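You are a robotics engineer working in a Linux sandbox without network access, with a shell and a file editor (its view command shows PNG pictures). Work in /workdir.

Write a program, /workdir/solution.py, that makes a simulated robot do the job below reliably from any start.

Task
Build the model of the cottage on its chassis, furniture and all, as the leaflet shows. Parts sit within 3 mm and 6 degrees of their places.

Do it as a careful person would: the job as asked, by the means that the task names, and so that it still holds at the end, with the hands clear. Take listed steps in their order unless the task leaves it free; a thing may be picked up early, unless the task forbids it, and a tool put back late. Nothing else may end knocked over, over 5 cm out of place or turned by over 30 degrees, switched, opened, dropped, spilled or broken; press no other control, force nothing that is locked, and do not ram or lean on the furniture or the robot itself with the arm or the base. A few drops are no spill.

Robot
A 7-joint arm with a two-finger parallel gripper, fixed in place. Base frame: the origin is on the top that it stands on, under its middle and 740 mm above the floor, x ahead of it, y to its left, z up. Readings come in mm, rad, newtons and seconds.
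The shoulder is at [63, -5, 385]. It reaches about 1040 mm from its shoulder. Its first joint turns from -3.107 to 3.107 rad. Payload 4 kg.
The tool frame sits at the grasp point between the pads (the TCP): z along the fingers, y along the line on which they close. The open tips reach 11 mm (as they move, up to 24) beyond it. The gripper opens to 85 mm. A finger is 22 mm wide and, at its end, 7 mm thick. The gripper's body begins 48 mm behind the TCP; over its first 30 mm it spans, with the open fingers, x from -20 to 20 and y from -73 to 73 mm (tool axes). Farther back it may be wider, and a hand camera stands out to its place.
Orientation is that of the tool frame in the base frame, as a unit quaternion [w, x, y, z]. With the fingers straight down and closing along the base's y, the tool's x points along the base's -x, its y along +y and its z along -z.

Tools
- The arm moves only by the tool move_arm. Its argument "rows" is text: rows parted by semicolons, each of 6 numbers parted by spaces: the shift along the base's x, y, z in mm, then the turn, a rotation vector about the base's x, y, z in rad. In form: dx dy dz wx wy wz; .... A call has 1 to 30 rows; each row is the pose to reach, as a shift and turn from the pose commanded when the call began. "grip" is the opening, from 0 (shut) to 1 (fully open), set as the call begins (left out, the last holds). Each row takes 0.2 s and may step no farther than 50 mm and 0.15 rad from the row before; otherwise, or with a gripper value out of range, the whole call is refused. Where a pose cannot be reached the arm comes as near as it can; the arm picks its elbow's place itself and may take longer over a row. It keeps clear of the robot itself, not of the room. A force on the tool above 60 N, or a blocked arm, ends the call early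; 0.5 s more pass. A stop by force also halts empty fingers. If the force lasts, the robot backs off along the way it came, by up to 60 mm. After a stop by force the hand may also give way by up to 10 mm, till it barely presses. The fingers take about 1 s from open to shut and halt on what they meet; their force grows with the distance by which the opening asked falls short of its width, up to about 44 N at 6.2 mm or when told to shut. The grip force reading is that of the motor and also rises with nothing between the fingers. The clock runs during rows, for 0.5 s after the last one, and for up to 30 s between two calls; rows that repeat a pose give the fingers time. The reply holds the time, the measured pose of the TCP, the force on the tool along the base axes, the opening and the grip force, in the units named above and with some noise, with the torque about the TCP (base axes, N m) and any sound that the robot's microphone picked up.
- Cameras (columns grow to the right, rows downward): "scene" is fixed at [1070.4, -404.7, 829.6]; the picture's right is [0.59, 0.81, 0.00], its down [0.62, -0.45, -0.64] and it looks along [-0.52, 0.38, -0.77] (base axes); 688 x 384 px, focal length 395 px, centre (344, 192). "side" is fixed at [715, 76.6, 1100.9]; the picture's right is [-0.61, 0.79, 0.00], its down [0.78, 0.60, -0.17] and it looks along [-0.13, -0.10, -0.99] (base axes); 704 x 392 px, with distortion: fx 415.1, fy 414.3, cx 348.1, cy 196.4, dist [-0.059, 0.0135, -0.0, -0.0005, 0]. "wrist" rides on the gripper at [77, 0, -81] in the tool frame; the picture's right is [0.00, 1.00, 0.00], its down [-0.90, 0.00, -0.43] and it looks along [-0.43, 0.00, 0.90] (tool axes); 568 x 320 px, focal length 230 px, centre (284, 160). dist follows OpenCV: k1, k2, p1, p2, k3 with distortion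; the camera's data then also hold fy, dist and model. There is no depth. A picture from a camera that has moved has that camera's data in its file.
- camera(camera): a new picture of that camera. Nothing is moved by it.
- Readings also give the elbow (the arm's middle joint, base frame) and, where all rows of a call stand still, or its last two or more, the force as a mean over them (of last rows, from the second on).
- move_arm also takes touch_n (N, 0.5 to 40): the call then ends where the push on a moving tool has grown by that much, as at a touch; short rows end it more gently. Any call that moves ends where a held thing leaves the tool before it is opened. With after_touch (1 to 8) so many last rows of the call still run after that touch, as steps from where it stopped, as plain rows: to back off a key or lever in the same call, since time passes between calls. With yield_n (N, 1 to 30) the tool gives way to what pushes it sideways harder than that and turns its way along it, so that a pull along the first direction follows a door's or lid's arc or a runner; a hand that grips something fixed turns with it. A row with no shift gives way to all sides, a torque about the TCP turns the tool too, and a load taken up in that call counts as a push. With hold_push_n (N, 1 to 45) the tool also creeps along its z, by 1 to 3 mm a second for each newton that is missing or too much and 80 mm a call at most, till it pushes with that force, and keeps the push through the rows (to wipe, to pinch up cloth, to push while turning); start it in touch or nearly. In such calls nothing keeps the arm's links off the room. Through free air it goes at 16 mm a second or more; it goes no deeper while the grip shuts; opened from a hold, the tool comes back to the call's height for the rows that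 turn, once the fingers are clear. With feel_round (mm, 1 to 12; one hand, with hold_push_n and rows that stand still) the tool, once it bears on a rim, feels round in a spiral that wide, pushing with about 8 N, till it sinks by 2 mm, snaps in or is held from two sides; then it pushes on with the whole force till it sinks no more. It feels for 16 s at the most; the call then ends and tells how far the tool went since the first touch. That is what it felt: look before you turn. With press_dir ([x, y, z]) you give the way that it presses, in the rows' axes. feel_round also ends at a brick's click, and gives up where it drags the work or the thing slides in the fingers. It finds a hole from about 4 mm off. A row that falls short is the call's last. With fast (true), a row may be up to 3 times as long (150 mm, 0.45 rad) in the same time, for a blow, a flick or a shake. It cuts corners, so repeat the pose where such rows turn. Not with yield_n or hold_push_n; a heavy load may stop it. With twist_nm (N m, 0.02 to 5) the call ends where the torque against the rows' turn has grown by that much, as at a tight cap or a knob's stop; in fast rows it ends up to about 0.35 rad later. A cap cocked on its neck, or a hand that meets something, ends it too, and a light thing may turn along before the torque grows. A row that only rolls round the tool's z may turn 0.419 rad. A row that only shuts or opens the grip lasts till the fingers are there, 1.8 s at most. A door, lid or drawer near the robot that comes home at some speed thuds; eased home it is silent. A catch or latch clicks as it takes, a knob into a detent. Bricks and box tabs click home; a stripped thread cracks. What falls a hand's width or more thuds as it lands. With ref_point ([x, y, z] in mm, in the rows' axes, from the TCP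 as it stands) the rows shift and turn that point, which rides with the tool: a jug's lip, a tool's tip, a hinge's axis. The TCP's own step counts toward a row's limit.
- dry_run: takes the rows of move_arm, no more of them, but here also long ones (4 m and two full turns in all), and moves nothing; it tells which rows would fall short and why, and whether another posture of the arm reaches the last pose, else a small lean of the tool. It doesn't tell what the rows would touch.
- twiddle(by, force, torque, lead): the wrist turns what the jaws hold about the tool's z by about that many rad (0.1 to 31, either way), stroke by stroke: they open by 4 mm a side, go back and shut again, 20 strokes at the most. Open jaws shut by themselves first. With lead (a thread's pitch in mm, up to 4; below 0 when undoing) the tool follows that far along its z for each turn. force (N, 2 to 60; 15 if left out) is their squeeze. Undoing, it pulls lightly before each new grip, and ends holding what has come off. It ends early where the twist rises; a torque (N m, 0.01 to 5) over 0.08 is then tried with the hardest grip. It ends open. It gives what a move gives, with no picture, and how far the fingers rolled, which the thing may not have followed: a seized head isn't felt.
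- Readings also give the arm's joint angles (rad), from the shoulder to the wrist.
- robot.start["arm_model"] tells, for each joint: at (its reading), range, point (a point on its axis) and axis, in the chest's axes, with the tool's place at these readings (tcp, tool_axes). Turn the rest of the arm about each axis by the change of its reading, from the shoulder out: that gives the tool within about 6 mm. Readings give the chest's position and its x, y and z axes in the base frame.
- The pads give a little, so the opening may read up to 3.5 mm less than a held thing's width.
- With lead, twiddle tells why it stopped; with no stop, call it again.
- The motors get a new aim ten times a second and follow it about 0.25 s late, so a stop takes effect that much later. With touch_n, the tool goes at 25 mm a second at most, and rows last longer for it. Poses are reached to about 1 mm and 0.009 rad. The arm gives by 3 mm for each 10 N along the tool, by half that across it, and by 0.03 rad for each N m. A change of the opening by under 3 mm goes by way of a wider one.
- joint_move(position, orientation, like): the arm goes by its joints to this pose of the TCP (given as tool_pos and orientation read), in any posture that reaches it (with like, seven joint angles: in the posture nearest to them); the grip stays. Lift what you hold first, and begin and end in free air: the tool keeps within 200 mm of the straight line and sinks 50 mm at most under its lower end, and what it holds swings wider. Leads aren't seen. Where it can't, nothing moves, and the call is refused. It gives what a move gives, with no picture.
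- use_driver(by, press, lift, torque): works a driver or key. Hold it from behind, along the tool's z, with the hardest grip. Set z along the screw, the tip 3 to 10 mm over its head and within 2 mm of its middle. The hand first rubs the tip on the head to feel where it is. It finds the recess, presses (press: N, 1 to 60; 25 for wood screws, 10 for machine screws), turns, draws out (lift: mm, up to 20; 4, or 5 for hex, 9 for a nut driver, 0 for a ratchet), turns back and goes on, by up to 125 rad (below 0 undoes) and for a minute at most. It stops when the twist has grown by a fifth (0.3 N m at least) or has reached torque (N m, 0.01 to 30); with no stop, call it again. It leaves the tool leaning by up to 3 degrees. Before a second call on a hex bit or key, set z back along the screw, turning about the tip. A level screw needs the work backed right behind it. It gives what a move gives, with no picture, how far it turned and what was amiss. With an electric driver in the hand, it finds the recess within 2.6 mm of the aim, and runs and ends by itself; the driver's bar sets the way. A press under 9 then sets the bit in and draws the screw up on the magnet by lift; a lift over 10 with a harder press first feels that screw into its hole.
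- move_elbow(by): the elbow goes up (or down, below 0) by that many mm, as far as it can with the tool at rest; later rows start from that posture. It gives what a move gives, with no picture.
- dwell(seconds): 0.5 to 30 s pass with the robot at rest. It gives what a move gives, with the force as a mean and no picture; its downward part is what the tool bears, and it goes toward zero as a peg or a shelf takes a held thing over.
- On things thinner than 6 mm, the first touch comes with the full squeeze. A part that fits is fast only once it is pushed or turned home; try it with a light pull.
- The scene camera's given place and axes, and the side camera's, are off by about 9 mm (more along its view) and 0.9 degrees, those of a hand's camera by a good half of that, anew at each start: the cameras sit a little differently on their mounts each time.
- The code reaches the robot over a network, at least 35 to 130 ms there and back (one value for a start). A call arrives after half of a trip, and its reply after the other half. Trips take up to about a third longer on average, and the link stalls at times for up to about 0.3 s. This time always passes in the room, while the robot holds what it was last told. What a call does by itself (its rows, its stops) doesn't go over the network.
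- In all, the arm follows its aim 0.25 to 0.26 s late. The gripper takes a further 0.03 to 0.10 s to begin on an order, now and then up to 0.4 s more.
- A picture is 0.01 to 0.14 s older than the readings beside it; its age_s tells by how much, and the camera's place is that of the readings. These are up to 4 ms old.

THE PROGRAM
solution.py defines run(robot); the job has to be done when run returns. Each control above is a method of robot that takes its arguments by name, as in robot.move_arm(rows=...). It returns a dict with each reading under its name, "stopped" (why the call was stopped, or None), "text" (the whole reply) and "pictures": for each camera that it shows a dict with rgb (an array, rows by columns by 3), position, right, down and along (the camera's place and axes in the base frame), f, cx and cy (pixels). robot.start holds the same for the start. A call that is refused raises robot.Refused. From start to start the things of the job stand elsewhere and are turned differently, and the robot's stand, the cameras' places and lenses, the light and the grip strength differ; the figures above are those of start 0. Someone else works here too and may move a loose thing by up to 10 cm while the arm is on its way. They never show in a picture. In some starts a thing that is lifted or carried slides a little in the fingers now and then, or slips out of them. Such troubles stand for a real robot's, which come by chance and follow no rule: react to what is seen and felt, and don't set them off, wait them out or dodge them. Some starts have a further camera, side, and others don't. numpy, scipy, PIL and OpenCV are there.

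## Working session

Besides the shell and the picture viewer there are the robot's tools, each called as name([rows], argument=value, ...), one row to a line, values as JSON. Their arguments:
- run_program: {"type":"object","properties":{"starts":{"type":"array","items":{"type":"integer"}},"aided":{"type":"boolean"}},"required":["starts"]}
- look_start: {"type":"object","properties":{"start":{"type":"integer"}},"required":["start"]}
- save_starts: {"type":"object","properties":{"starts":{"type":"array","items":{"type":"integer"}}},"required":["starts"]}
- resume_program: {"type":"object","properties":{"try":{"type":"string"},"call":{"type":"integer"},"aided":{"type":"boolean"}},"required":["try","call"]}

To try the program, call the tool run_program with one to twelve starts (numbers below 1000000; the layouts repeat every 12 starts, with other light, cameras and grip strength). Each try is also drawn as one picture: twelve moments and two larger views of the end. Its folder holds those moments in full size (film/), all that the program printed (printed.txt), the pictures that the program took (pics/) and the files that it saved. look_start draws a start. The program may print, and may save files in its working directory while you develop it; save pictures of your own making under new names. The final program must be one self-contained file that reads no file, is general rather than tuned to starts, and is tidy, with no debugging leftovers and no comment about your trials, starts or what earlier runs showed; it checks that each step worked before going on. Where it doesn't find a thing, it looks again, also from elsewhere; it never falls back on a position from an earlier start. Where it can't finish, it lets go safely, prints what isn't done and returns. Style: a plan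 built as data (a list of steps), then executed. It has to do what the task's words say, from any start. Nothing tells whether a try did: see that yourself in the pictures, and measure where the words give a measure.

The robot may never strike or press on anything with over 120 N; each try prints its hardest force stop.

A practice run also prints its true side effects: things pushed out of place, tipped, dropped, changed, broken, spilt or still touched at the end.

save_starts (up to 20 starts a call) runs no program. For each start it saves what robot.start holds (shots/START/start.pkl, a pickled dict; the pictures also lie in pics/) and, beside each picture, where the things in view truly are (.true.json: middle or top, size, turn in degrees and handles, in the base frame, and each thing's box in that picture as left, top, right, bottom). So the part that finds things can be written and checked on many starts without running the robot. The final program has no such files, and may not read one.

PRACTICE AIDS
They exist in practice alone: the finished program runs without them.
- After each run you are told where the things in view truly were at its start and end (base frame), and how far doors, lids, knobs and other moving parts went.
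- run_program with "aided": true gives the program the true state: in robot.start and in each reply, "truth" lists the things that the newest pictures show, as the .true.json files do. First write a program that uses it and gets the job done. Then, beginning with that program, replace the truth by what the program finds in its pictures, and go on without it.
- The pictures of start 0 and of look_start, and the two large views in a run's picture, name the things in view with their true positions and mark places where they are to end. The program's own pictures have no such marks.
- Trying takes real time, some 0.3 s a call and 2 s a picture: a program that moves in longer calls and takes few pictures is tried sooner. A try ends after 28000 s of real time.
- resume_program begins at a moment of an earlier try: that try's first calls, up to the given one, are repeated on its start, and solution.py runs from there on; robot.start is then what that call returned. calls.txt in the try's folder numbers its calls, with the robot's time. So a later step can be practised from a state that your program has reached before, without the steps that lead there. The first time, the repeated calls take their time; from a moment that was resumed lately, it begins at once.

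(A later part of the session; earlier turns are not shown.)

```bash
cd /workdir; ls; ls src dev runs; wc -l src/*.py; cat src/s1_math.py src/s2_shapes.py
```

```text
dev
pics
runs
shots
solution.py
src
start0
trace.txt
dev:
all12.pkl
arm0.py
c1.py
c2.py
c3.py
cal12.pkl
collect.py
d1.py
d1.sh
deck_cam.pkl
deck_mix.pkl
deck_tool.pkl
deckfit.py
deckfit2.py
f1.py
f2.py
f3.py
f4.py
g1.py
g2.py
g3.py
head.py
leaf.py
lf.py
lf2.py
lib.py
mounts.pkl
pics.py
poses12.pkl
r1.py
rec.py
shapefit.py
st1.py
st2.py
t0.py
t1.py
t2.py
util.py
v1.py
v2.py
v3.py
v4.py
v5.py
v6.py
v7.py
v8.py
v9.py
x1.py

runs:
002_start7
003_start4
004_start4
005_start2
006_start2
007_start3
008_start3
009_start0
009_start1
009_start4
010_start10
010_start11
010_start2
010_start3
010_start5
010_start6
010_start7
010_start8
010_start9
011_start0
011_start6

src:
s1_math.py
s2_shapes.py
s3_kit.py
s4_vision.py
s5_search.py
s6_arm.py
s7_site.py
   84 src/s1_math.py
  137 src/s2_shapes.py
  149 src/s3_kit.py
  180 src/s4_vision.py
  220 src/s5_search.py
  126 src/s6_arm.py
  143 src/s7_site.py
 1039 total
import contextlib
import copy
import functools
import itertools
from dataclasses import dataclass, field

import cv2
import numpy as np
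from scipy.ndimage import maximum_filter
from scipy.spatial import ConvexHull
from scipy.spatial.transform import Rotation


class Trouble(Exception):
    """A step did not work out; the message says how."""


# ---------------------------------------------------------------- poses (4 x 4, mm)

def pose(xyz=(0, 0, 0), rot=None):
    T = np.eye(4)
    T[:3, 3] = xyz
    if rot is not None:
        T[:3, :3] = rot
    return T


def rotation(vector):
    return cv2.Rodrigues(np.asarray(vector, float))[0]


def rotvec(R):
    return Rotation.from_matrix(R[:3, :3]).as_rotvec()


def about(axis, degrees):
    return rotation(np.eye(3)["xyz".index(axis)] * np.radians(degrees))


def flat(x, y, z=0.0, yaw=0.0):
    return pose((x, y, z), about("z", yaw))


def inverse(T):
    return np.linalg.inv(T)


def apply(T, points):
    return np.asarray(points, float) @ T[:3, :3].T + T[:3, 3]


def shifted(T, by):
    return pose(T[:3, 3] + by, T[:3, :3])


def raised(T, by):
    return shifted(T, (0, 0, by))


def at_height(T, z):
    return raised(T, z - T[2, 3])


def nudge(six):
    return pose(six[:3], rotation(six[3:]))


def yaw_of(T):
    return np.degrees(np.arctan2(T[1, 0], T[0, 0]))


def wrap(degrees):
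    return (degrees + 180) % 360 - 180


def gap(A, B):
    """Distance (mm) and angle (degrees) between two poses."""
    return np.linalg.norm(A[:3, 3] - B[:3, 3]), np.degrees(np.linalg.norm(rotvec(A[:3, :3] @ B[:3, :3].T)))


def unit(v):
    return v / (np.linalg.norm(v, axis=-1, keepdims=True) + 1e-12)


# ---------------------------------------------------------------- shapes: unions of convex solids

class Solid:
    """A convex outline in (y, z), anticlockwise, drawn out along x; faces may have paints of their own."""

    def __init__(self, x, outline, paint, **faces):
        outline = np.array(outline, float)
        n = len(outline)
        self.corners = np.array([[end, y, z] for end in x for y, z in outline])
        along = unit(np.roll(outline, -1, 0) - outline)
        self.normals = np.vstack([np.c_[np.zeros(n), along[:, 1], -along[:, 0]], [[-1, 0, 0], [1, 0, 0]]])
        self.offsets = np.r_[(self.normals[:n] * self.corners[:n]).sum(1), -x[0], x[1]]
        self.edges = [e for i in range(n) for e in ((i, (i + 1) % n), (n + i, n + (i + 1) % n), (i, n + i))]
        sides = {"top": (0, 0, 1), "front": (0, -1, 0), "back": (0, 1, 0)}
        self.paints = [next((faces[k] for k, d in sides.items() if k in faces and normal @ d > 0.7), paint)
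                       for normal in self.normals]

    def moved(self, T):
        other = copy.copy(self)
        other.corners, other.normals = apply(T, self.corners), self.normals @ T[:3, :3].T
        other.offsets = self.offsets + other.normals @ T[:3, 3]
        return other


def box(x, y, z, paint="other", **faces):
    x, y = [(-v, v) if np.isscalar(v) else v for v in (x, y)]
    return Solid(x, [(y[0], z[0]), (y[1], z[0]), (y[1], z[1]), (y[0], z[1])], paint, **faces)


def gable(x, half, foot, eave, ridge):
    outline = [(-half, foot), (half, foot), (half, eave), (0, ridge), (-half, eave)]
    return Solid(x, outline, "other", top="tile")


def hollow(x, y, length, width, z):
    """The mouth of a pocket for a part of that length and width."""
    a, b = length / 2 + 0.3, width / 2 + 0.3
    return box((x - a, x + a), (y - b, y + b), (z, z + 0.02), "hole")


class Shape:
    def __init__(self, *solids, spacing=4.0):
        self.solids = solids
        self.spacing = spacing
        width = max(len(s.offsets) for s in solids)
        picks = [np.minimum(np.arange(width), len(s.offsets) - 1) for s in solids]
        self.normals = np.array([s.normals[k] for s, k in zip(solids, picks)])
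        self.offsets = np.array([s.offsets[k] for s, k in zip(solids, picks)])
        self.paints = np.array([s.paints[i] for s, k in zip(solids, picks) for i in k] + ["outside"])
        self.corners = np.vstack([s.corners for s in solids])
        self.low, self.high = self.corners.min(0), self.corners.max(0)
        self.middle = (self.low + self.high) / 2
        self.radius = np.linalg.norm(self.high - self.low) / 2
        first = np.cumsum([0] + [len(s.corners) for s in solids])
        ends, shares = [], []
        for base, solid in zip(first, solids):
            for i, j in solid.edges:
                count = int(np.linalg.norm(solid.corners[i] - solid.corners[j]) / spacing - 0.2)
                ends += [(base + i, base + j)] * count
                shares += [(k + 1) / (count + 1) for k in range(count)]
        self.ends, self.shares = np.array(ends), np.array(shares)[:, None]
        a, b = self.corners[self.ends[:, 0]], self.corners[self.ends[:, 1]]
        self.points, self.tangents = a + (b - a) * self.shares, unit(b - a)
        self.cloud = np.vstack([self.corners, self.points])

    def cast(self, eye, rays):
        """Depth and face (-1 for none) that each ray from the eye meets first."""
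        room = self.offsets - self.normals @ eye
        rate = (rays @ self.normals.reshape(-1, 3).T).reshape(len(rays), *room.shape)
        rate[np.abs(rate) < 1e-9] = 1e-9
        t = room / rate
        entering = np.where(rate < 0, t, -np.inf)
        enter = entering.max(2)
        enter[(enter > np.where(rate > 0, t, np.inf).min(2)) | (enter < 0)] = np.inf
        solid = enter.argmin(1)
        rows = np.arange(len(rays))
        depth = enter[rows, solid]
        return depth, np.where(np.isfinite(depth), solid * room.shape[1] + entering[rows, solid].argmax(1), -1)

    def distance(self, points):
        """A lower bound on how far each point is outside the shape (below 0: inside)."""
        heights = (points @ self.normals.reshape(-1, 3).T).reshape(len(points), *self.offsets.shape) - self.offsets
        return heights.max(2).min(1)

    def same_face(self, a, b):
        planes = np.vstack([np.c_[self.normals.reshape(-1, 3), self.offsets.ravel() / 10], np.zeros(4)])
        return (self.paints[a] == self.paints[b]) & (np.abs(planes[a] - planes[b]).max(1) < 0.05)

    def clear_edges(self, eye, focal):
        """The edge points that the eye sees with no other edge close by, and the paints on their two sides."""
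        reach = np.linalg.norm(self.points - eye, axis=1)
        rays = (self.points - eye) / reach[:, None]
        seen = np.flatnonzero(self.cast(eye, rays)[0] > reach - 0.3)
        side = unit(np.cross(rays[seen], self.tangents[seen])) / focal
        far_a, near_a, near_b, far_b = [self.cast(eye, rays[seen] + k * side)[1] for k in (-2.2, -0.5, 0.5, 2.2)]
        clear = ~self.same_face(near_a, near_b) & self.same_face(far_a, near_a) & self.same_face(near_b, far_b)
        return seen[clear], self.paints[near_a[clear]], self.paints[near_b[clear]]


@dataclass(eq=False)
class Body:
    """A shape at a pose."""
    shape: Shape
    pose: np.ndarray

    @property
    def middle(self):
        return apply(self.pose, self.shape.middle)

    def distance(self, points):
        local = apply(inverse(self.pose), points)
        rough = np.maximum(self.shape.low - local, local - self.shape.high).max(1)
        near = rough < 30
        rough[near] = self.shape.distance(local[near])
        return rough

    def clearance(self, other):
        apart = np.linalg.norm(self.middle - other.middle) - self.shape.radius - other.shape.radius
        if apart > 30:
            return apart
        return min(a.distance(apply(b.pose, b.shape.cloud)).min() for a, b in ((self, other), (other, self)))

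    def hides(self, eye, points):
        """Which of the points this body hides from the eye."""
        reach = np.linalg.norm(points - eye, axis=1)
        rays = (points - eye) / reach[:, None]
        hidden = np.linalg.norm(np.cross(rays, self.middle - eye), axis=1) < self.shape.radius
        depth = self.shape.cast(apply(inverse(self.pose), eye), rays[hidden] @ self.pose[:3, :3])[0]
        hidden[hidden] = depth < reach[hidden] - 0.7
        return hidden


def joined(*bodies, spacing=5.0):
    """One body from several, in the frame of the first."""
    origin = inverse(bodies[0].pose)
    solids = [solid.moved(origin @ body.pose) for body in bodies for solid in body.shape.solids]
    return Body(Shape(*solids, spacing=spacing), bodies[0].pose)
```

```bash
cd /workdir; cat src/s3_kit.py
```

```text
# ---------------------------------------------------------------- the kit (origins: middle of the underside)

DECK = 46.0
FLOOR = DECK - 10
SQUARE = [(1, 1), (1, -1), (-1, 1), (-1, -1)]


@dataclass(frozen=True)
class Grip:
    """Where the pads take a part: their middle, the height of their tips, the axis they close on, the width."""
    x: float
    y: float
    tips: float
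    axis: str
    width: float
    cost: float = 0.0


@dataclass(frozen=True, eq=False)
class Kind:
    shape: Shape
    grips: list
    symmetry: int = 1


def panel(tab, spans, paint="lime", **faces):
    faces = faces or {"front": "green", "back": "beige"}
    return Shape(box(tab / 2, 3, (0, 10)), *[box(x, 3, (10, top), paint, **faces) for x, top in spans])


def panel_grips(top, *places):
    return [Grip(x, 0, top - 24, "y", 6, 3 * rank) for rank, x in enumerate(places)]


BED = Kind(Shape(box(24, 19, (0, 23), "brown"), box((-24, -21), 19, (23, 36), "brown"),
                 box((-21, 23.6), 18.6, (23, 26), "blue"), box((-19.3, -10.2), (2.4, 16.8), (26, 28), "white"),
                 box((-19.3, -10.2), (-16.8, -2.4), (26, 28), "white"), spacing=3),
           [Grip(0, 0, 13.5, "y", 38), Grip(0, 0, 13.5, "x", 48, 4)])
KITCHEN = Kind(Shape(box(29, (-20, -2), (0, 34), "white", top="counter"),
                     box((11, 29), (-2, 20), (0, 34), "white", top="counter"), spacing=3),
               [Grip(-6, -11, 14, "y", 18), Grip(0, -10, 14, "x", 59.5, 4), Grip(19, 0, 14, "y", 40, 8)])
SOFA = Kind(Shape(box(23, 10, (0, 21), "orange"), box(23, (4, 10), (21, 32.5), "orange"),
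                  box((18.5, 23), (-10, 4), (21, 26.5), "orange"), box((-23, -18.5), (-10, 4), (21, 26.5), "orange"),
                  spacing=3),
            [Grip(0, 0, 13, "y", 20), Grip(0, 0, 13, "x", 46, 4)])
WINDOW = Kind(Shape(box(26, (-11.3, 1.3), (0, 38), "white", front="glazing"), box(20.2, (1.3, 9), (0, 30), "white"),
                    box(26, (9, 12), (0, 30), "white"), spacing=3),
              [Grip(0, 0.35, 14, "y", 23.3), Grip(0, -12, 16, "x", 52, 25)])
STAIR = Kind(Shape(box(14, 12, (0, 14), "brown"), box(14, (-4, 12), (14, 22), "brown"),
                   box(14, (4, 12), (22, 30), "brown"), spacing=3),
             [Grip(0, 0, 13, "x", 28)])
CHIMNEY = Kind(Shape(box(7, 7, (0, 34), "stone"), box(8.5, 8.5, (34, 38), "dark"), spacing=3),
               [Grip(0, 0, 18, "y", 17)], symmetry=4)
PORCH_ROOF = Kind(Shape(gable((-28, 28), 60, 6.5, 9.5, 28.5), box(16, 40, (0, 6.5))),
                  [Grip(0, y, 9, "x", 55, abs(y) / 4) for y in (0, 18, -18)], symmetry=2)
MAIN_ROOF = Kind(Shape(gable((-100, 100), 60, 7, 9, 28), box(88, 44, (0, 7)), box((-70, 30), 20, (15, 45), "other"),
                       gable((-72.3, 32.5), 22.8, 45, 47.3, 53.2), box((55, 77), 11, (20, 39), "dark"),
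                       hollow(66, 0, 14, 14, 39), spacing=5),
                 [Grip(x, 0, 27, "y", 44, abs(x) / 5) for x in (0, 15, -20, -40)])
POST = Kind(Shape(box(5, 5, (0, 78), "brown"), spacing=3), [Grip(0, 0, 58, "y", 10), Grip(4, 0, 58, "y", 10, 2), Grip(-4, 0, 58, "y", 10, 2)], symmetry=4)
LONG_WALL = Kind(panel(150, [(95, 78)]), panel_grips(78, 0, 25, -25))
NOTCHED_WALL = Kind(panel(130, [((-95, -6), 78), ((-6, 36), 40), ((36, 95), 78)]), panel_grips(78, -22, -40, 52))
END_WALL = Kind(panel(60, [(44.5, 78)]), panel_grips(78, 0, 20, -20))
ENTRANCE_WALL = Kind(panel(50, [(44.5, 78)]), panel_grips(78, 0, 20, -20))
PARTITION = Kind(panel(40, [(44.5, 70)], "cream", top="cream"), panel_grips(70, 0, 20, -20))
RAILING = Kind(panel(56, [(39, 38)], "other", top="brown"), panel_grips(40, 0, 15, -15), symmetry=2)

POCKETS = [(0, 48, 150, 6), (0, -48, 130, 6), (-92, 0, 6, 60), (-24, 0, 6, 40), (92, 0, 6, 50), (152, 0, 6, 56),
           (-59, 0, 48, 38), (54, 30, 46, 20), (15, -32, 58, 18), (35, -21, 18, 40),
           *[(131 + 21 * i, 46 * j, 10, 10) for i, j in SQUARE]]
CHASSIS = Shape(box((-147, 179), (-89.3, 73), (0, 16), top="gravel"), hollow(131, -71.3, 28, 24, 16),
                box((-100, 163), 57, (FLOOR, DECK), "wood"), *[hollow(*pocket, DECK) for pocket in POCKETS])
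RACK = Shape(box(105, 105, (0, 18), "wood"), spacing=5)
POST_STAND = Shape(box(40, 40, (0, 18), "wood"))
ROBOT_STAND = Shape(box((-125, 124), (-130, 220), (72, 101)), box(80, 80, (0, 72)), box((-95, -25), (130, 200), (101, 900)),
                    box((5, 115), 55, (101, 330)), spacing=12)
PAGE = pose((0, 0, 2), about("x", 60))
LEAFLET = Shape(box(211, (0, 299), (-2, 0)).moved(PAGE), box((75, 197), (10, 72), (0, 0.1), "dark").moved(PAGE), spacing=8)
# The print on the leaflet's page, as blots: middle, half width, half height, darkness.
BLOTS = [(-80, 279, 125, 10, 1.0), (-132, 213, 52, 22, 1.8), (2, 212, 42, 22, 1.0), (138, 205, 34, 20, 0.8),
         (-134, 124, 32, 26, 1.3), (2, 124, 40, 24, 1.0), (138, 124, 32, 26, 1.4),
         (-134, 38, 34, 24, 1.0), (2, 45, 48, 30, 2.4), (136, 41, 68, 34, 2.8)]


@dataclass(frozen=True)
class Step:
    """One part: its place on the chassis (x, y, z, yaw), how deep it goes in there, how far aside it comes down,
    from where the hand looks past it, and the holder that it waits in (if any) with its place there."""
    name: str
    kind: Kind
    place: tuple
    depth: float = 10.0
    aside: tuple = (0, 0, 0)
    peek: tuple = (0, 0, 0)
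    holder: str = ""
    slot: tuple = (0, 0)


PLAN = [
    Step("sofa", SOFA, (54, 30, FLOOR, 0)),
    Step("kitchen", KITCHEN, (15, -21, FLOOR, 0)),
    Step("bed", BED, (-59, 0, FLOOR, 0)),
    Step("entrance wall", ENTRANCE_WALL, (92, 0, FLOOR, 90), holder="rack", slot=(57, -25, 8)),
    Step("end wall", END_WALL, (-92, 0, FLOOR, -90), holder="rack", slot=(-57, -25, 8)),
    Step("partition", PARTITION, (-24, 0, FLOOR, 90), holder="rack", slot=(-57, -80, 8)),
    Step("notched wall", NOTCHED_WALL, (0, -48, FLOOR, 0), aside=(0, -4, 0), holder="rack", slot=(0, 30, 8)),
    Step("long wall", LONG_WALL, (0, 48, FLOOR, 180), aside=(0, 4, 0), holder="rack", slot=(0, 85, 8)),
    Step("railing", RAILING, (152, 0, FLOOR, 90), holder="rack", slot=(57, -80, 8)),
    *[Step(f"post {n + 1}", POST, (131 + 21 * i, 46 * j, FLOOR, 0), aside=(0, 2 * j, 0), holder="post stand",
           slot=(22 * i, 22 * j, 8)) for n, (i, j) in enumerate(SQUARE)],
    Step("window", WINDOW, (15, -53.15, FLOOR + 40, 0), depth=38),
    Step("porch roof", PORCH_ROOF, (131, 0, FLOOR + 71.5, 0), depth=6.5),
    Step("main roof", MAIN_ROOF, (0, 0, FLOOR + 71, 0), depth=7, peek=(0, -130, 0)),
    Step("steps", STAIR, (131, -71.3, 6, 0), aside=(0, -3, 0)),
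    Step("chimney", CHIMNEY, (66, 0, FLOOR + 100, 0)),
]
HOLDERS = {"rack": (RACK, 1), "post stand": (POST_STAND, 4)}
SEARCH_ORDER = ["rack", "main roof", "post stand", "porch roof", "bed", "sofa", "steps", "window", "kitchen", "chimney"]


# ---------------------------------------------------------------- the hand (tool frame)

DOWN = np.diag([-1.0, 1.0, -1.0])
MOUNT = pose((77, 0, -82), about("y", -25.5) @ about("z", 90))


def tip_reach(opening):
    """How far the finger tips stand out beyond the TCP."""
    return np.sqrt(57.15 ** 2 - (opening / 2 - 5.4) ** 2) - 32.5


@functools.lru_cache(maxsize=None)
def fingers(opening):
    a, tip = opening / 2, tip_reach(opening)
    crank = np.radians(33) - np.arcsin((a - 5.4) / 57.15)
    y, z = 37.5 + 32 * np.cos(crank), 32 * np.sin(crank) - 83
    links = np.array([(8, -93), (y, z - 7), (y, z + 4), (a + 32, tip - 47), (a + 13, tip - 39), (a + 2, tip - 39)])
    right = [box(11, (a, a + 7.5), (tip - 38, tip)),
             Solid((-13.5, 13.5), [(a + 2, tip - 50), (a + 31, tip - 57), (a + 31, tip - 45), (a + 10, tip - 16)], "other"),
             Solid((-20, 20), links[ConvexHull(links).vertices], "other")]
    return Shape(*right, *[solid.moved(flat(0, 0, 0, 180)) for solid in right], spacing=6)


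@functools.lru_cache(maxsize=None)
def hand(opening):
    return Shape(*fingers(opening).solids, box(20, 45, (-78, -48)), box(44, 44, (-310, -78)),
                 box((40, 102), 17, (-115, -68)), box((-77, -37), 22, (-132, -78)), box((40, 102), 50, (-178, -128)),
                 spacing=9)
```

```bash
cd /workdir; cat src/s4_vision.py
```

```text
# ---------------------------------------------------------------- pictures

def camera_pose(picture):
    axes = np.array([picture["right"], picture["down"], picture["along"]], float).T
    return pose(picture["position"], Rotation.from_matrix(axes).as_matrix())


class Lens:
    """What all pictures of one camera share: how it sits on its mount, and its colour cast."""

    def __init__(self, mount):
        self.mount = mount
        self.cast = np.zeros(3)


class View:
    """A picture with the pose of what carried the camera, and the parts of the robot that were in front of it."""

    def __init__(self, picture, lens, carrier, covers):
        self.lens, self.carrier, self.covers = lens, carrier, covers
        self.focal, self.centre = picture["f"], np.array([picture["cx"], picture["cy"]], float)
        self.light = ((np.asarray(picture["rgb"]) / 255.0) ** 2.2).astype(np.float32)
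        self.size = np.array(self.light.shape[1::-1])
        self.free = np.ones(self.light.shape[:2], np.uint8)
        for body in self.covers:
            self.blot(self.free, body)

    @property
    def pose(self):
        return self.carrier @ self.lens.mount

    @property
    def eye(self):
        return self.pose[:3, 3]

    def grain(self):
        """For each pixel: the doubled direction of a level edge there, as long as it is strong, and the sharpness."""
        smooth = cv2.GaussianBlur(np.log(self.light + 0.02), (0, 0), 0.7)
        gx, gy = cv2.Sobel(smooth, -1, 1, 0) / 8, cv2.Sobel(smooth, -1, 0, 1) / 8
        channel = (gx ** 2 + gy ** 2).argmax(2)[..., None]
        gx, gy = [np.take_along_axis(g, channel, 2)[..., 0] for g in (gx, gy)]
        x, y = np.meshgrid(*[(np.arange(n) + 0.5 - c) / self.focal for n, c in zip(self.size, self.centre)])
        normal = np.dstack([gx, gy, -gx * x - gy * y]) @ (self.pose[0, :3] + 1j * self.pose[1, :3])
        power = gx ** 2 + gy ** 2
        steepness = (-unit(np.dstack([x, y, np.ones_like(x)])) @ self.pose[2, :3]).clip(0)
        return (np.complex64((normal / (np.abs(normal) + 1e-9)) ** 2 * power / (power + 0.07 ** 2)),
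                np.float32((steepness * self.focal / self.eye[2]) ** 2))

    def pixels(self, points):
        q = apply(inverse(self.pose), points)
        return q[..., :2] / np.maximum(q[..., 2:], 1.0) * self.focal + self.centre

    def rays(self, uv):
        return unit(np.c_[(uv - self.centre) / self.focal, np.ones(len(uv))]) @ self.pose[:3, :3].T

    def blot(self, mask, body):
        """Clear the pixels of a mask that a body takes up, and a few around them."""
        for solid in body.shape.solids:
            outline = cv2.convexHull(self.pixels(apply(body.pose, solid.corners)).clip(-9e3, 9e3).astype(np.int32))
            cv2.fillConvexPoly(mask, outline, 0)
            cv2.polylines(mask, [outline], True, 0, 4)

    def inside(self, uv, margin=5):
        return ((uv > margin) & (uv < self.size - margin)).all(-1)

    def shows(self, points):
        uv = self.pixels(points)
        return self.inside(uv) & (lookup(self.free, uv) > 0)


def lookup(image, uv):
    u, v = [np.clip(uv[..., i], 0, image.shape[1 - i] - 1).astype(np.intp) for i in (0, 1)]
    return image[v, u]


@dataclass
class Edges:
    """Points on a shape's edges and where one view shows them, measured across the edge."""
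    points: np.ndarray
    found: np.ndarray
    across: np.ndarray
    weight: np.ndarray


def find_edges(view, body, radius, others=()):
    shape, T = body.shape, body.pose
    picked, before, after = shape.clear_edges(apply(inverse(T), view.eye), view.focal)
    points, tangents = apply(T, shape.points[picked]), shape.tangents[picked] @ T[:3, :3].T
    uv = view.pixels(points)
    along = view.pixels(points + tangents * shape.spacing / 2) - uv
    keep = view.inside(uv, radius + 3) & (np.linalg.norm(along, axis=1) > 0.6)
    side = np.cross(points - view.eye, tangents) * 2.5 / view.focal
    for other, sign in itertools.product([*view.covers, *others], (1, -1)):
        keep[keep] = ~other.hides(view.eye, (points + sign * side)[keep])
    brighter = ((before == "hole").astype(int) - (after == "hole"))[keep]
    points, uv, along = shape.points[picked][keep], uv[keep], along[keep]
    across = unit(np.c_[-along[:, 1], along[:, 0]])
    if not len(points):
        return Edges(points, uv, across, np.zeros(0))
    offsets = np.arange(-radius - 1.5, radius + 1.51, 0.25)
    grid = uv[:, None] + offsets[:, None] * across[:, None] - 0.5
    profile = np.mean([cv2.remap(view.light, (grid + share * along[:, None]).astype(np.float32), None, cv2.INTER_LINEAR)
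                       for share in (-0.7, -0.35, 0, 0.35, 0.7)], axis=0)
    change, offsets = profile[:, 6:] - profile[:, :-6], offsets[3:-3]
    step = np.linalg.norm(change, axis=2) * (change.sum(2) * brighter[:, None] >= 0)
    contrast = step / (np.linalg.norm(profile[:, 6:] + profile[:, :-6], axis=2) / 2 + 0.02)
    peak = np.zeros(step.shape, bool)
    peak[:, 1:-1] = (step[:, 1:-1] >= step[:, 2:]) & (step[:, 1:-1] > step[:, :-2])
    contrast = np.minimum(contrast, 0.6) * peak
    rows, best = np.arange(len(step)), (contrast * np.exp(-0.8 * (offsets / radius) ** 2)).argmax(1)
    crest = np.clip(step - 0.7 * step[rows, best, None], 0, None) * (np.abs(offsets - offsets[best, None]) < 1.1)
    offset = crest @ offsets / (crest.sum(1) + 1e-9)
    return Edges(points, uv + offset[:, None] * across, across, np.clip((contrast[rows, best] - 0.08) / 0.25, 0, 1))


def misfit(view, edges, T, frame):
    """Pixel errors of the edges, and their rates for a nudge of the body (in a frame) and of the camera."""
    camera = view.pose
    points = apply(T, edges.points)
    q = apply(inverse(camera), points)
    error = ((view.pixels(points) - edges.found) * edges.across).sum(1)
    rate = np.c_[edges.across, -(edges.across * q[:, :2]).sum(1) / q[:, 2]] * view.focal / q[:, 2:]
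    turned = rate @ camera[:3, :3].T @ frame[:3, :3]
    return error, np.c_[turned, np.cross(apply(inverse(frame), points), turned)], -np.c_[rate, np.cross(q, rate)]


def robust(error, edges, scale):
    return edges.weight ** 2 / (1 + (error / scale) ** 2) ** 2


ON_TABLE = (10, 10, 0, 0, 0, 10)


@dataclass
class Fit:
    """A fitted pose, the share of the expected edges that were found there, and how many were expected."""
    pose: np.ndarray
    share: float
    count: int


def fit(views, body, others=(), slack=ON_TABLE, frame=None, radii=(4, 2.5, 1.5)):
    """Move a body onto its edges in the views; slack is how far (mm, degrees) it may be off along a frame's axes."""
    frame = body.pose if frame is None else frame
    spread = np.r_[slack[:3], np.radians(slack[3:])]
    T, moved = body.pose, np.zeros(6)
    for radius in radii:
        edges = [find_edges(view, Body(body.shape, T), radius, others) for view in views]
        for scale in (radius, radius / 2, radius / 3, radius / 3):
            normal, pull = np.eye(6), -moved
            for view, seen in zip(views, edges):
                error, rates, _ = misfit(view, seen, T, frame)
                weighted = (rates * spread).T * robust(error, seen, scale)
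                normal, pull = normal + weighted @ (rates * spread), pull - weighted @ error
            moved = moved + np.linalg.solve(normal, pull)
            T = frame @ nudge(moved * spread) @ inverse(frame) @ body.pose
    hits = np.concatenate([seen.weight * np.exp(-(misfit(view, seen, T, frame)[0] / 0.8) ** 2)
                           for view, seen in zip(views, edges)])
    return Fit(T, hits.sum() / (len(hits) + 5), len(hits))


def calibrate(views, shape, guesses):
    """Fit the camera's mount together with the pose of a body on the table, from a guess of it for each view."""
    lens, T = views[0].lens, flat(*guesses[0][:2, 3], 0, yaw_of(guesses[0]))
    spread = np.r_[100, 100, 0, 0, 0, 1, 10, 10, 10, 0.02, 0.02, 0.02]
    for radius in (2.5, 2.5, 1.5, 1.5):
        edges = [find_edges(view, Body(shape, guess), radius) for view, guess in zip(views, guesses)]
        for scale in (50, 10, 2, 1, 0.5, 0.5):
            normal, pull = np.eye(12), np.zeros(12)
            for view, seen in zip(views, edges):
                error, *rates = misfit(view, seen, T, T)
                rates = np.hstack(rates) * spread
                weighted = rates.T * robust(error, seen, scale)
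                normal, pull = normal + weighted @ rates, pull - weighted @ error
            change = np.linalg.solve(normal, pull) * spread
            T, lens.mount = T @ nudge(change[:6]), lens.mount @ nudge(change[6:])
        guesses = [T] * len(views)
    return fit(views, Body(shape, T), radii=(1.5,))
```

```bash
cd /workdir; cat src/s5_search.py
```

```text
# ---------------------------------------------------------------- finding things by their paints and outlines

# Middle and spread of each paint in (warmth, greenness, brightness): logarithms, relative to the deck's wood.
PAINTS = {
    "table": ((-1.05, -0.10, -0.75), (0.25, 0.10, 0.40)),
    "wood": ((0.03, 0.01, -0.50), (0.22, 0.10, 1.10)),
    "gravel": ((-0.52, -0.02, -0.60), (0.22, 0.10, 0.90)),
    "hole": ((-0.50, -0.10, -3.20), (1.50, 0.60, 1.40)),
    "white": ((-0.94, -0.08, 0.10), (0.25, 0.10, 0.90)),
    "glazing": ((-1.10, -0.10, -1.60), (0.60, 0.15, 1.60)),
    "counter": ((-0.10, 0.00, -1.50), (0.50, 0.12, 0.70)),
    "blue": ((-2.60, -0.13, -0.85), (0.55, 0.20, 0.80)),
    "brown": ((0.65, -0.03, -1.70), (0.40, 0.12, 1.10)),
    "orange": ((1.30, 0.09, -1.30), (0.40, 0.13, 1.10)),
    "tile": ((-0.20, -0.30, -2.00), (0.40, 0.11, 1.00)),
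    "stone": ((-0.85, -0.08, -1.90), (0.30, 0.10, 0.80)),
    "dark": ((-0.97, -0.13, -2.80), (0.35, 0.14, 1.20)),
    "green": ((-0.60, 0.35, -2.20), (0.50, 0.20, 1.00)),
    "lime": ((-0.88, 0.35, -0.70), (0.25, 0.13, 1.00)),
    "beige": ((-0.37, 0.00, -0.40), (0.22, 0.10, 0.90)),
    "cream": ((-0.45, -0.02, -0.50), (0.30, 0.10, 0.90)),
}
STILL = np.zeros((1, 3))


def tones(light):
    red, green, blue = np.moveaxis(np.log(light + 0.003), -1, 0)
    return np.stack([red - blue, green - (red + blue) / 2, green], -1)


def balance(views, chassis):
    """Set a camera's colour cast from the bare deck of the porch."""
    points = apply(chassis, lattice(30, 10) * (0.5, 1, 0) + (125, 0, DECK))
    seen = [lookup(view.light, view.pixels(points[view.shows(points)])) for view in views]
    views[0].lens.cast = np.median(tones(np.vstack(seen)), axis=0)


def lattice(reach, step, axes=np.eye(3)[:2]):
    ticks = np.arange(-reach, reach + 1e-6, step)
    return np.array(list(itertools.product(ticks, ticks))) @ axes


class Canvas:
    """A view as evidence for one shape, without the pixels that other bodies take up."""

    def __init__(self, view, shape, others=()):
        self.view = view
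        self.names = sorted(set(shape.paints) & set(PAINTS))
        self.layer_of = np.array([self.names.index(paint) if paint in self.names else -1 for paint in shape.paints])
        self.free = view.free.copy()
        for body in others:
            view.blot(self.free, body)
        self.free[[0, -1]] = self.free[:, [0, -1]] = 0

    def layers(self):
        """For each paint, how much more a pixel is like it than like the table; last, how unlike all of them."""
        tone = tones(self.view.light) - np.float32(self.view.lens.cast)
        table, *likes = [np.exp(-0.5 * (((tone - middle) / spread) ** 2).sum(-1))
                         for middle, spread in np.float32([PAINTS[name] for name in ["table", *self.names]])]
        inner = [2 * like / (like + table + 0.15) - 1 for like in likes]
        return np.stack([*inner, -np.max(inner, axis=0)], -1)

    def samples(self, body, count):
        """Points on the body and just around its outline as this view shows it, with their layers and weights."""
        view = self.view
        corners = view.pixels(apply(body.pose, body.shape.corners))
        low, high = corners.min(0).clip(-50, view.size), corners.max(0).clip(0, view.size + 50)
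        step = max(np.sqrt(np.prod(high - low) / count), 1.0)
        grid = np.stack(np.meshgrid(*[np.arange(a - 2.5 * step, b + 2.5 * step, step) for a, b in zip(low, high)]), -1)
        rays = view.rays(grid.reshape(-1, 2))
        depth, face = body.shape.cast(apply(inverse(body.pose), view.eye), rays @ body.pose[:3, :3])
        layer = self.layer_of[face]
        hit = (face >= 0).reshape(grid.shape[:2]).astype(np.uint8)
        around = (cv2.dilate(hit, np.ones((5, 5), np.uint8)) > hit).ravel()
        layer[around], depth[around] = len(self.names), np.linalg.norm(body.middle - view.eye)
        keep = layer >= 0
        weight = np.bincount(layer[keep])[layer[keep]] ** -0.25
        return view.eye + rays[keep] * depth[keep, None], layer[keep], weight / max(weight.sum(), 1e-9)

    def judge(self, body, shifts, count):
        """The evidence for the body at each shift, and the share of it that this view shows there."""
        points, layer, weight = self.samples(body, count)
        uv = self.view.pixels(points + shifts[:, None]).clip(0, self.view.size - 1).astype(np.intp)
        free = self.free[uv[..., 1], uv[..., 0]] * weight
        return (self.layers[uv[..., 1], uv[..., 0], layer] * free).sum(1), free.sum(1)


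def scan(canvases, shape, poses, shifts=STILL, count=400):
    """Of these poses and shifts, how well the paints agree (-1 to 1) at the best one, and that pose."""
    results = []
    for T in poses:
        evidence, shown = np.sum([canvas.judge(Body(shape, T), shifts, count) for canvas in canvases], axis=0)
        scores = evidence / (shown + 0.3)
        results.append((scores.max(), shifted(T, shifts[scores.argmax()])))
    return max(results, key=lambda result: result[0])


@dataclass
class Area:
    """A rectangle of the table: ranges along the x and y of a pose."""
    frame: np.ndarray
    xs: tuple
    ys: tuple


def grain_at_levels(canvases, frame, size, cell, levels):
    """The views' mean edge directions on level planes, in the cells of a grid that starts at the frame."""
    total = np.zeros((len(levels), size[1], size[0], 3), np.float32)
    for canvas in canvases:
        view = canvas.view
        grain, sharpness = view.grain
        turned = grain * np.complex64(np.exp(-2j * np.radians(yaw_of(frame))))
        layers = np.dstack([turned.real, turned.imag, np.ones_like(sharpness)]) * (sharpness * canvas.free)[..., None]
        layers = cv2.GaussianBlur(layers, (0, 0), max(0.4 * cell * view.focal / view.eye[2], 0.7))
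        lens = np.array([[view.focal, 0, view.centre[0] - 0.5], [0, view.focal, view.centre[1] - 0.5], [0, 0, 1]])
        for plan, z in zip(total, levels):
            to_picture = lens @ (inverse(view.pose) @ raised(frame, z))[:3, [0, 1, 3]] * (cell, cell, 1)
            plan += cv2.warpPerspective(layers, to_picture, size, flags=cv2.INTER_LINEAR | cv2.WARP_INVERSE_MAP)
    return total[..., :2] / (total[..., 2:] + 0.1 * np.percentile(total[..., 2], 90) + 1e-6)


def outlines(canvases, shape, rest, area, symmetry, count):
    """The poses in an area where the edges that a resting shape shows from above best follow those in the views."""
    rest = pose(-apply(rest, shape.middle) * (1, 1, 0)) @ rest
    picked = shape.clear_edges(apply(inverse(rest), (0, 0, 1e5)), 2e5)[0]
    points, tangents = apply(rest, shape.points[picked]), shape.tangents[picked] @ rest[:3, :3].T
    heading = unit(tangents[:, :2]) @ (1, 1j)
    lengthwise = (np.abs(heading.real) > np.abs(heading.imag)).astype(int)
    doubled = -heading ** 2 / np.bincount(lengthwise)[lengthwise] / 2
    radius = np.hypot(points[:, 0], points[:, 1]).max()
    cell = 1.5 + radius / 30
    tier = np.unique(np.round(points[:, 2] / cell / 1.5), return_inverse=True)[1]
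    levels = np.bincount(tier, points[:, 2]) / np.bincount(tier)
    half = int(radius / cell) + 1
    frame = area.frame @ pose((area.xs[0] - half * cell, area.ys[0] - half * cell, 0))
    size = tuple(int((b - a) / cell) + 2 * half + 1 for a, b in (area.xs, area.ys))
    plans = grain_at_levels(canvases, frame, size, cell, levels)
    yaws = np.linspace(0, 360 / symmetry, int(4.5 * radius / cell / symmetry) + 1, endpoint=False)
    scores = []
    for yaw in yaws:
        cells = np.round(points @ about("z", yaw)[:2].T / cell).astype(int) + half
        turned = doubled * np.exp(2j * np.radians(yaw))
        kernels = np.zeros((len(levels), 2 * half + 1, 2 * half + 1, 2), np.float32)
        np.add.at(kernels, (tier, cells[:, 1], cells[:, 0]), np.c_[turned.real, turned.imag])
        scores.append(sum(cv2.matchTemplate(plan, kernel, cv2.TM_CCORR) for plan, kernel in zip(plans, kernels)))
    scores = np.array(scores)
    peaks = np.argwhere(scores == maximum_filter(scores, 5, mode=("wrap", "nearest", "nearest")))
    peaks = peaks[np.argsort(-scores[tuple(peaks.T)], kind="stable")[:count]]
    return [(scores[k, j, i], frame @ flat((i + half) * cell, (j + half) * cell, 0, yaws[k]) @ rest) for k, j, i in peaks]


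@dataclass
class Find:
    """A pose with how well the paints and the edges agree there."""
    pose: np.ndarray
    paints: float
    edges: float

    @property
    def score(self):
        return self.paints + self.edges


def best_views(canvases, middle, count):
    def cost(canvas):
        shown = lookup(canvas.free, canvas.view.pixels(middle + lattice(15, 15))).mean()
        return np.linalg.norm(canvas.view.eye - middle) / canvas.view.focal / (shown + 1e-3)
    ranked = sorted(canvases, key=cost)
    return [canvas for canvas in ranked[:count] if cost(canvas) < 2 * cost(ranked[0])]


def settle(canvases, body, others, slack=ON_TABLE, radii=(4, 2.5, 1.5)):
    """Fit a roughly placed body to its edges, and rate the result."""
    fitted = fit([canvas.view for canvas in canvases], body, others, slack, pose(body.middle), radii)
    return Find(fitted.pose, scan(canvases, body.shape, [fitted.pose])[0], fitted.share)


def search(views, shape, area, others=(), symmetry=1, slack=ON_TABLE, rests=(np.eye(4),)):
    """The best matches for a shape that lies, in one of its resting poses, somewhere in the area."""
    canvases = [Canvas(view, shape, others) for view in views]
    rough = []
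    for rest in rests:
        for score, T in outlines(canvases, shape, rest, area, symmetry, 25):
            near = best_views(canvases, apply(T, shape.middle), 3)
            rough.append((2 * score + scan(near, shape, [T])[0], T, near))
    finds = []
    for _, T, near in sorted(rough, key=lambda item: -item[0])[:4]:
        turns = [pose(T[:3, 3], about("z", turn * 80 / shape.radius) @ T[:3, :3]) for turn in range(-2, 3)]
        finds.append(settle(near, Body(shape, scan(near, shape, turns, lattice(4.5, 1.5), 800)[1]), others, slack))
    return sorted(finds, key=lambda find: -find.score)


def match_print(view, poses, shifts):
    """Of these poses and shifts of the leaflet, how well its print correlates with the view at best, and where."""
    x, y = [grid.ravel() for grid in np.meshgrid(np.arange(-204, 205, 12.0), np.arange(6, 295, 12.0))]
    model = -sum(dark * np.exp(-(((x - u) / a) ** 2 + ((y - v) / b) ** 2) ** 2) for u, v, a, b, dark in BLOTS)
    brightness = cv2.GaussianBlur(np.log(view.light[..., 1] + 0.01), (0, 0), 1.5)
    results = []
    for T in poses:
        uv = view.pixels(apply(T @ PAGE, np.c_[x, y, 0 * x]) + shifts[:, None])
        shown = view.inside(uv) & (lookup(view.free, uv) > 0)
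        seen, meant = [unit((values - (values * shown).sum(1, keepdims=True) / (shown.sum(1, keepdims=True) + 1e-6)) * shown)
                       for values in (lookup(brightness, uv), model)]
        scores = (seen * meant).sum(1) * np.minimum(shown.mean(1) / 0.7, 1)
        results.append((scores.max(), shifted(T, shifts[scores.argmax()])))
    return max(results, key=lambda result: result[0])


def resting_poses(shape):
    """The poses in which a shape can lie on the table."""
    planes = np.unique(ConvexHull(shape.corners - shape.middle).equations.round(3) + 0.0, axis=0)
    rests = []
    for *normal, offset in planes:
        exits = -planes[:, 3] / np.maximum(planes[:, :3] @ normal, 1e-6)
        if np.sort(exits)[1] > -offset * 1.005:
            R = Rotation.align_vectors([[0, 0, -1]], [normal])[0].as_matrix()
            rests.append(pose((0, 0, -(shape.corners @ R[2]).min()), R))
    return rests
```

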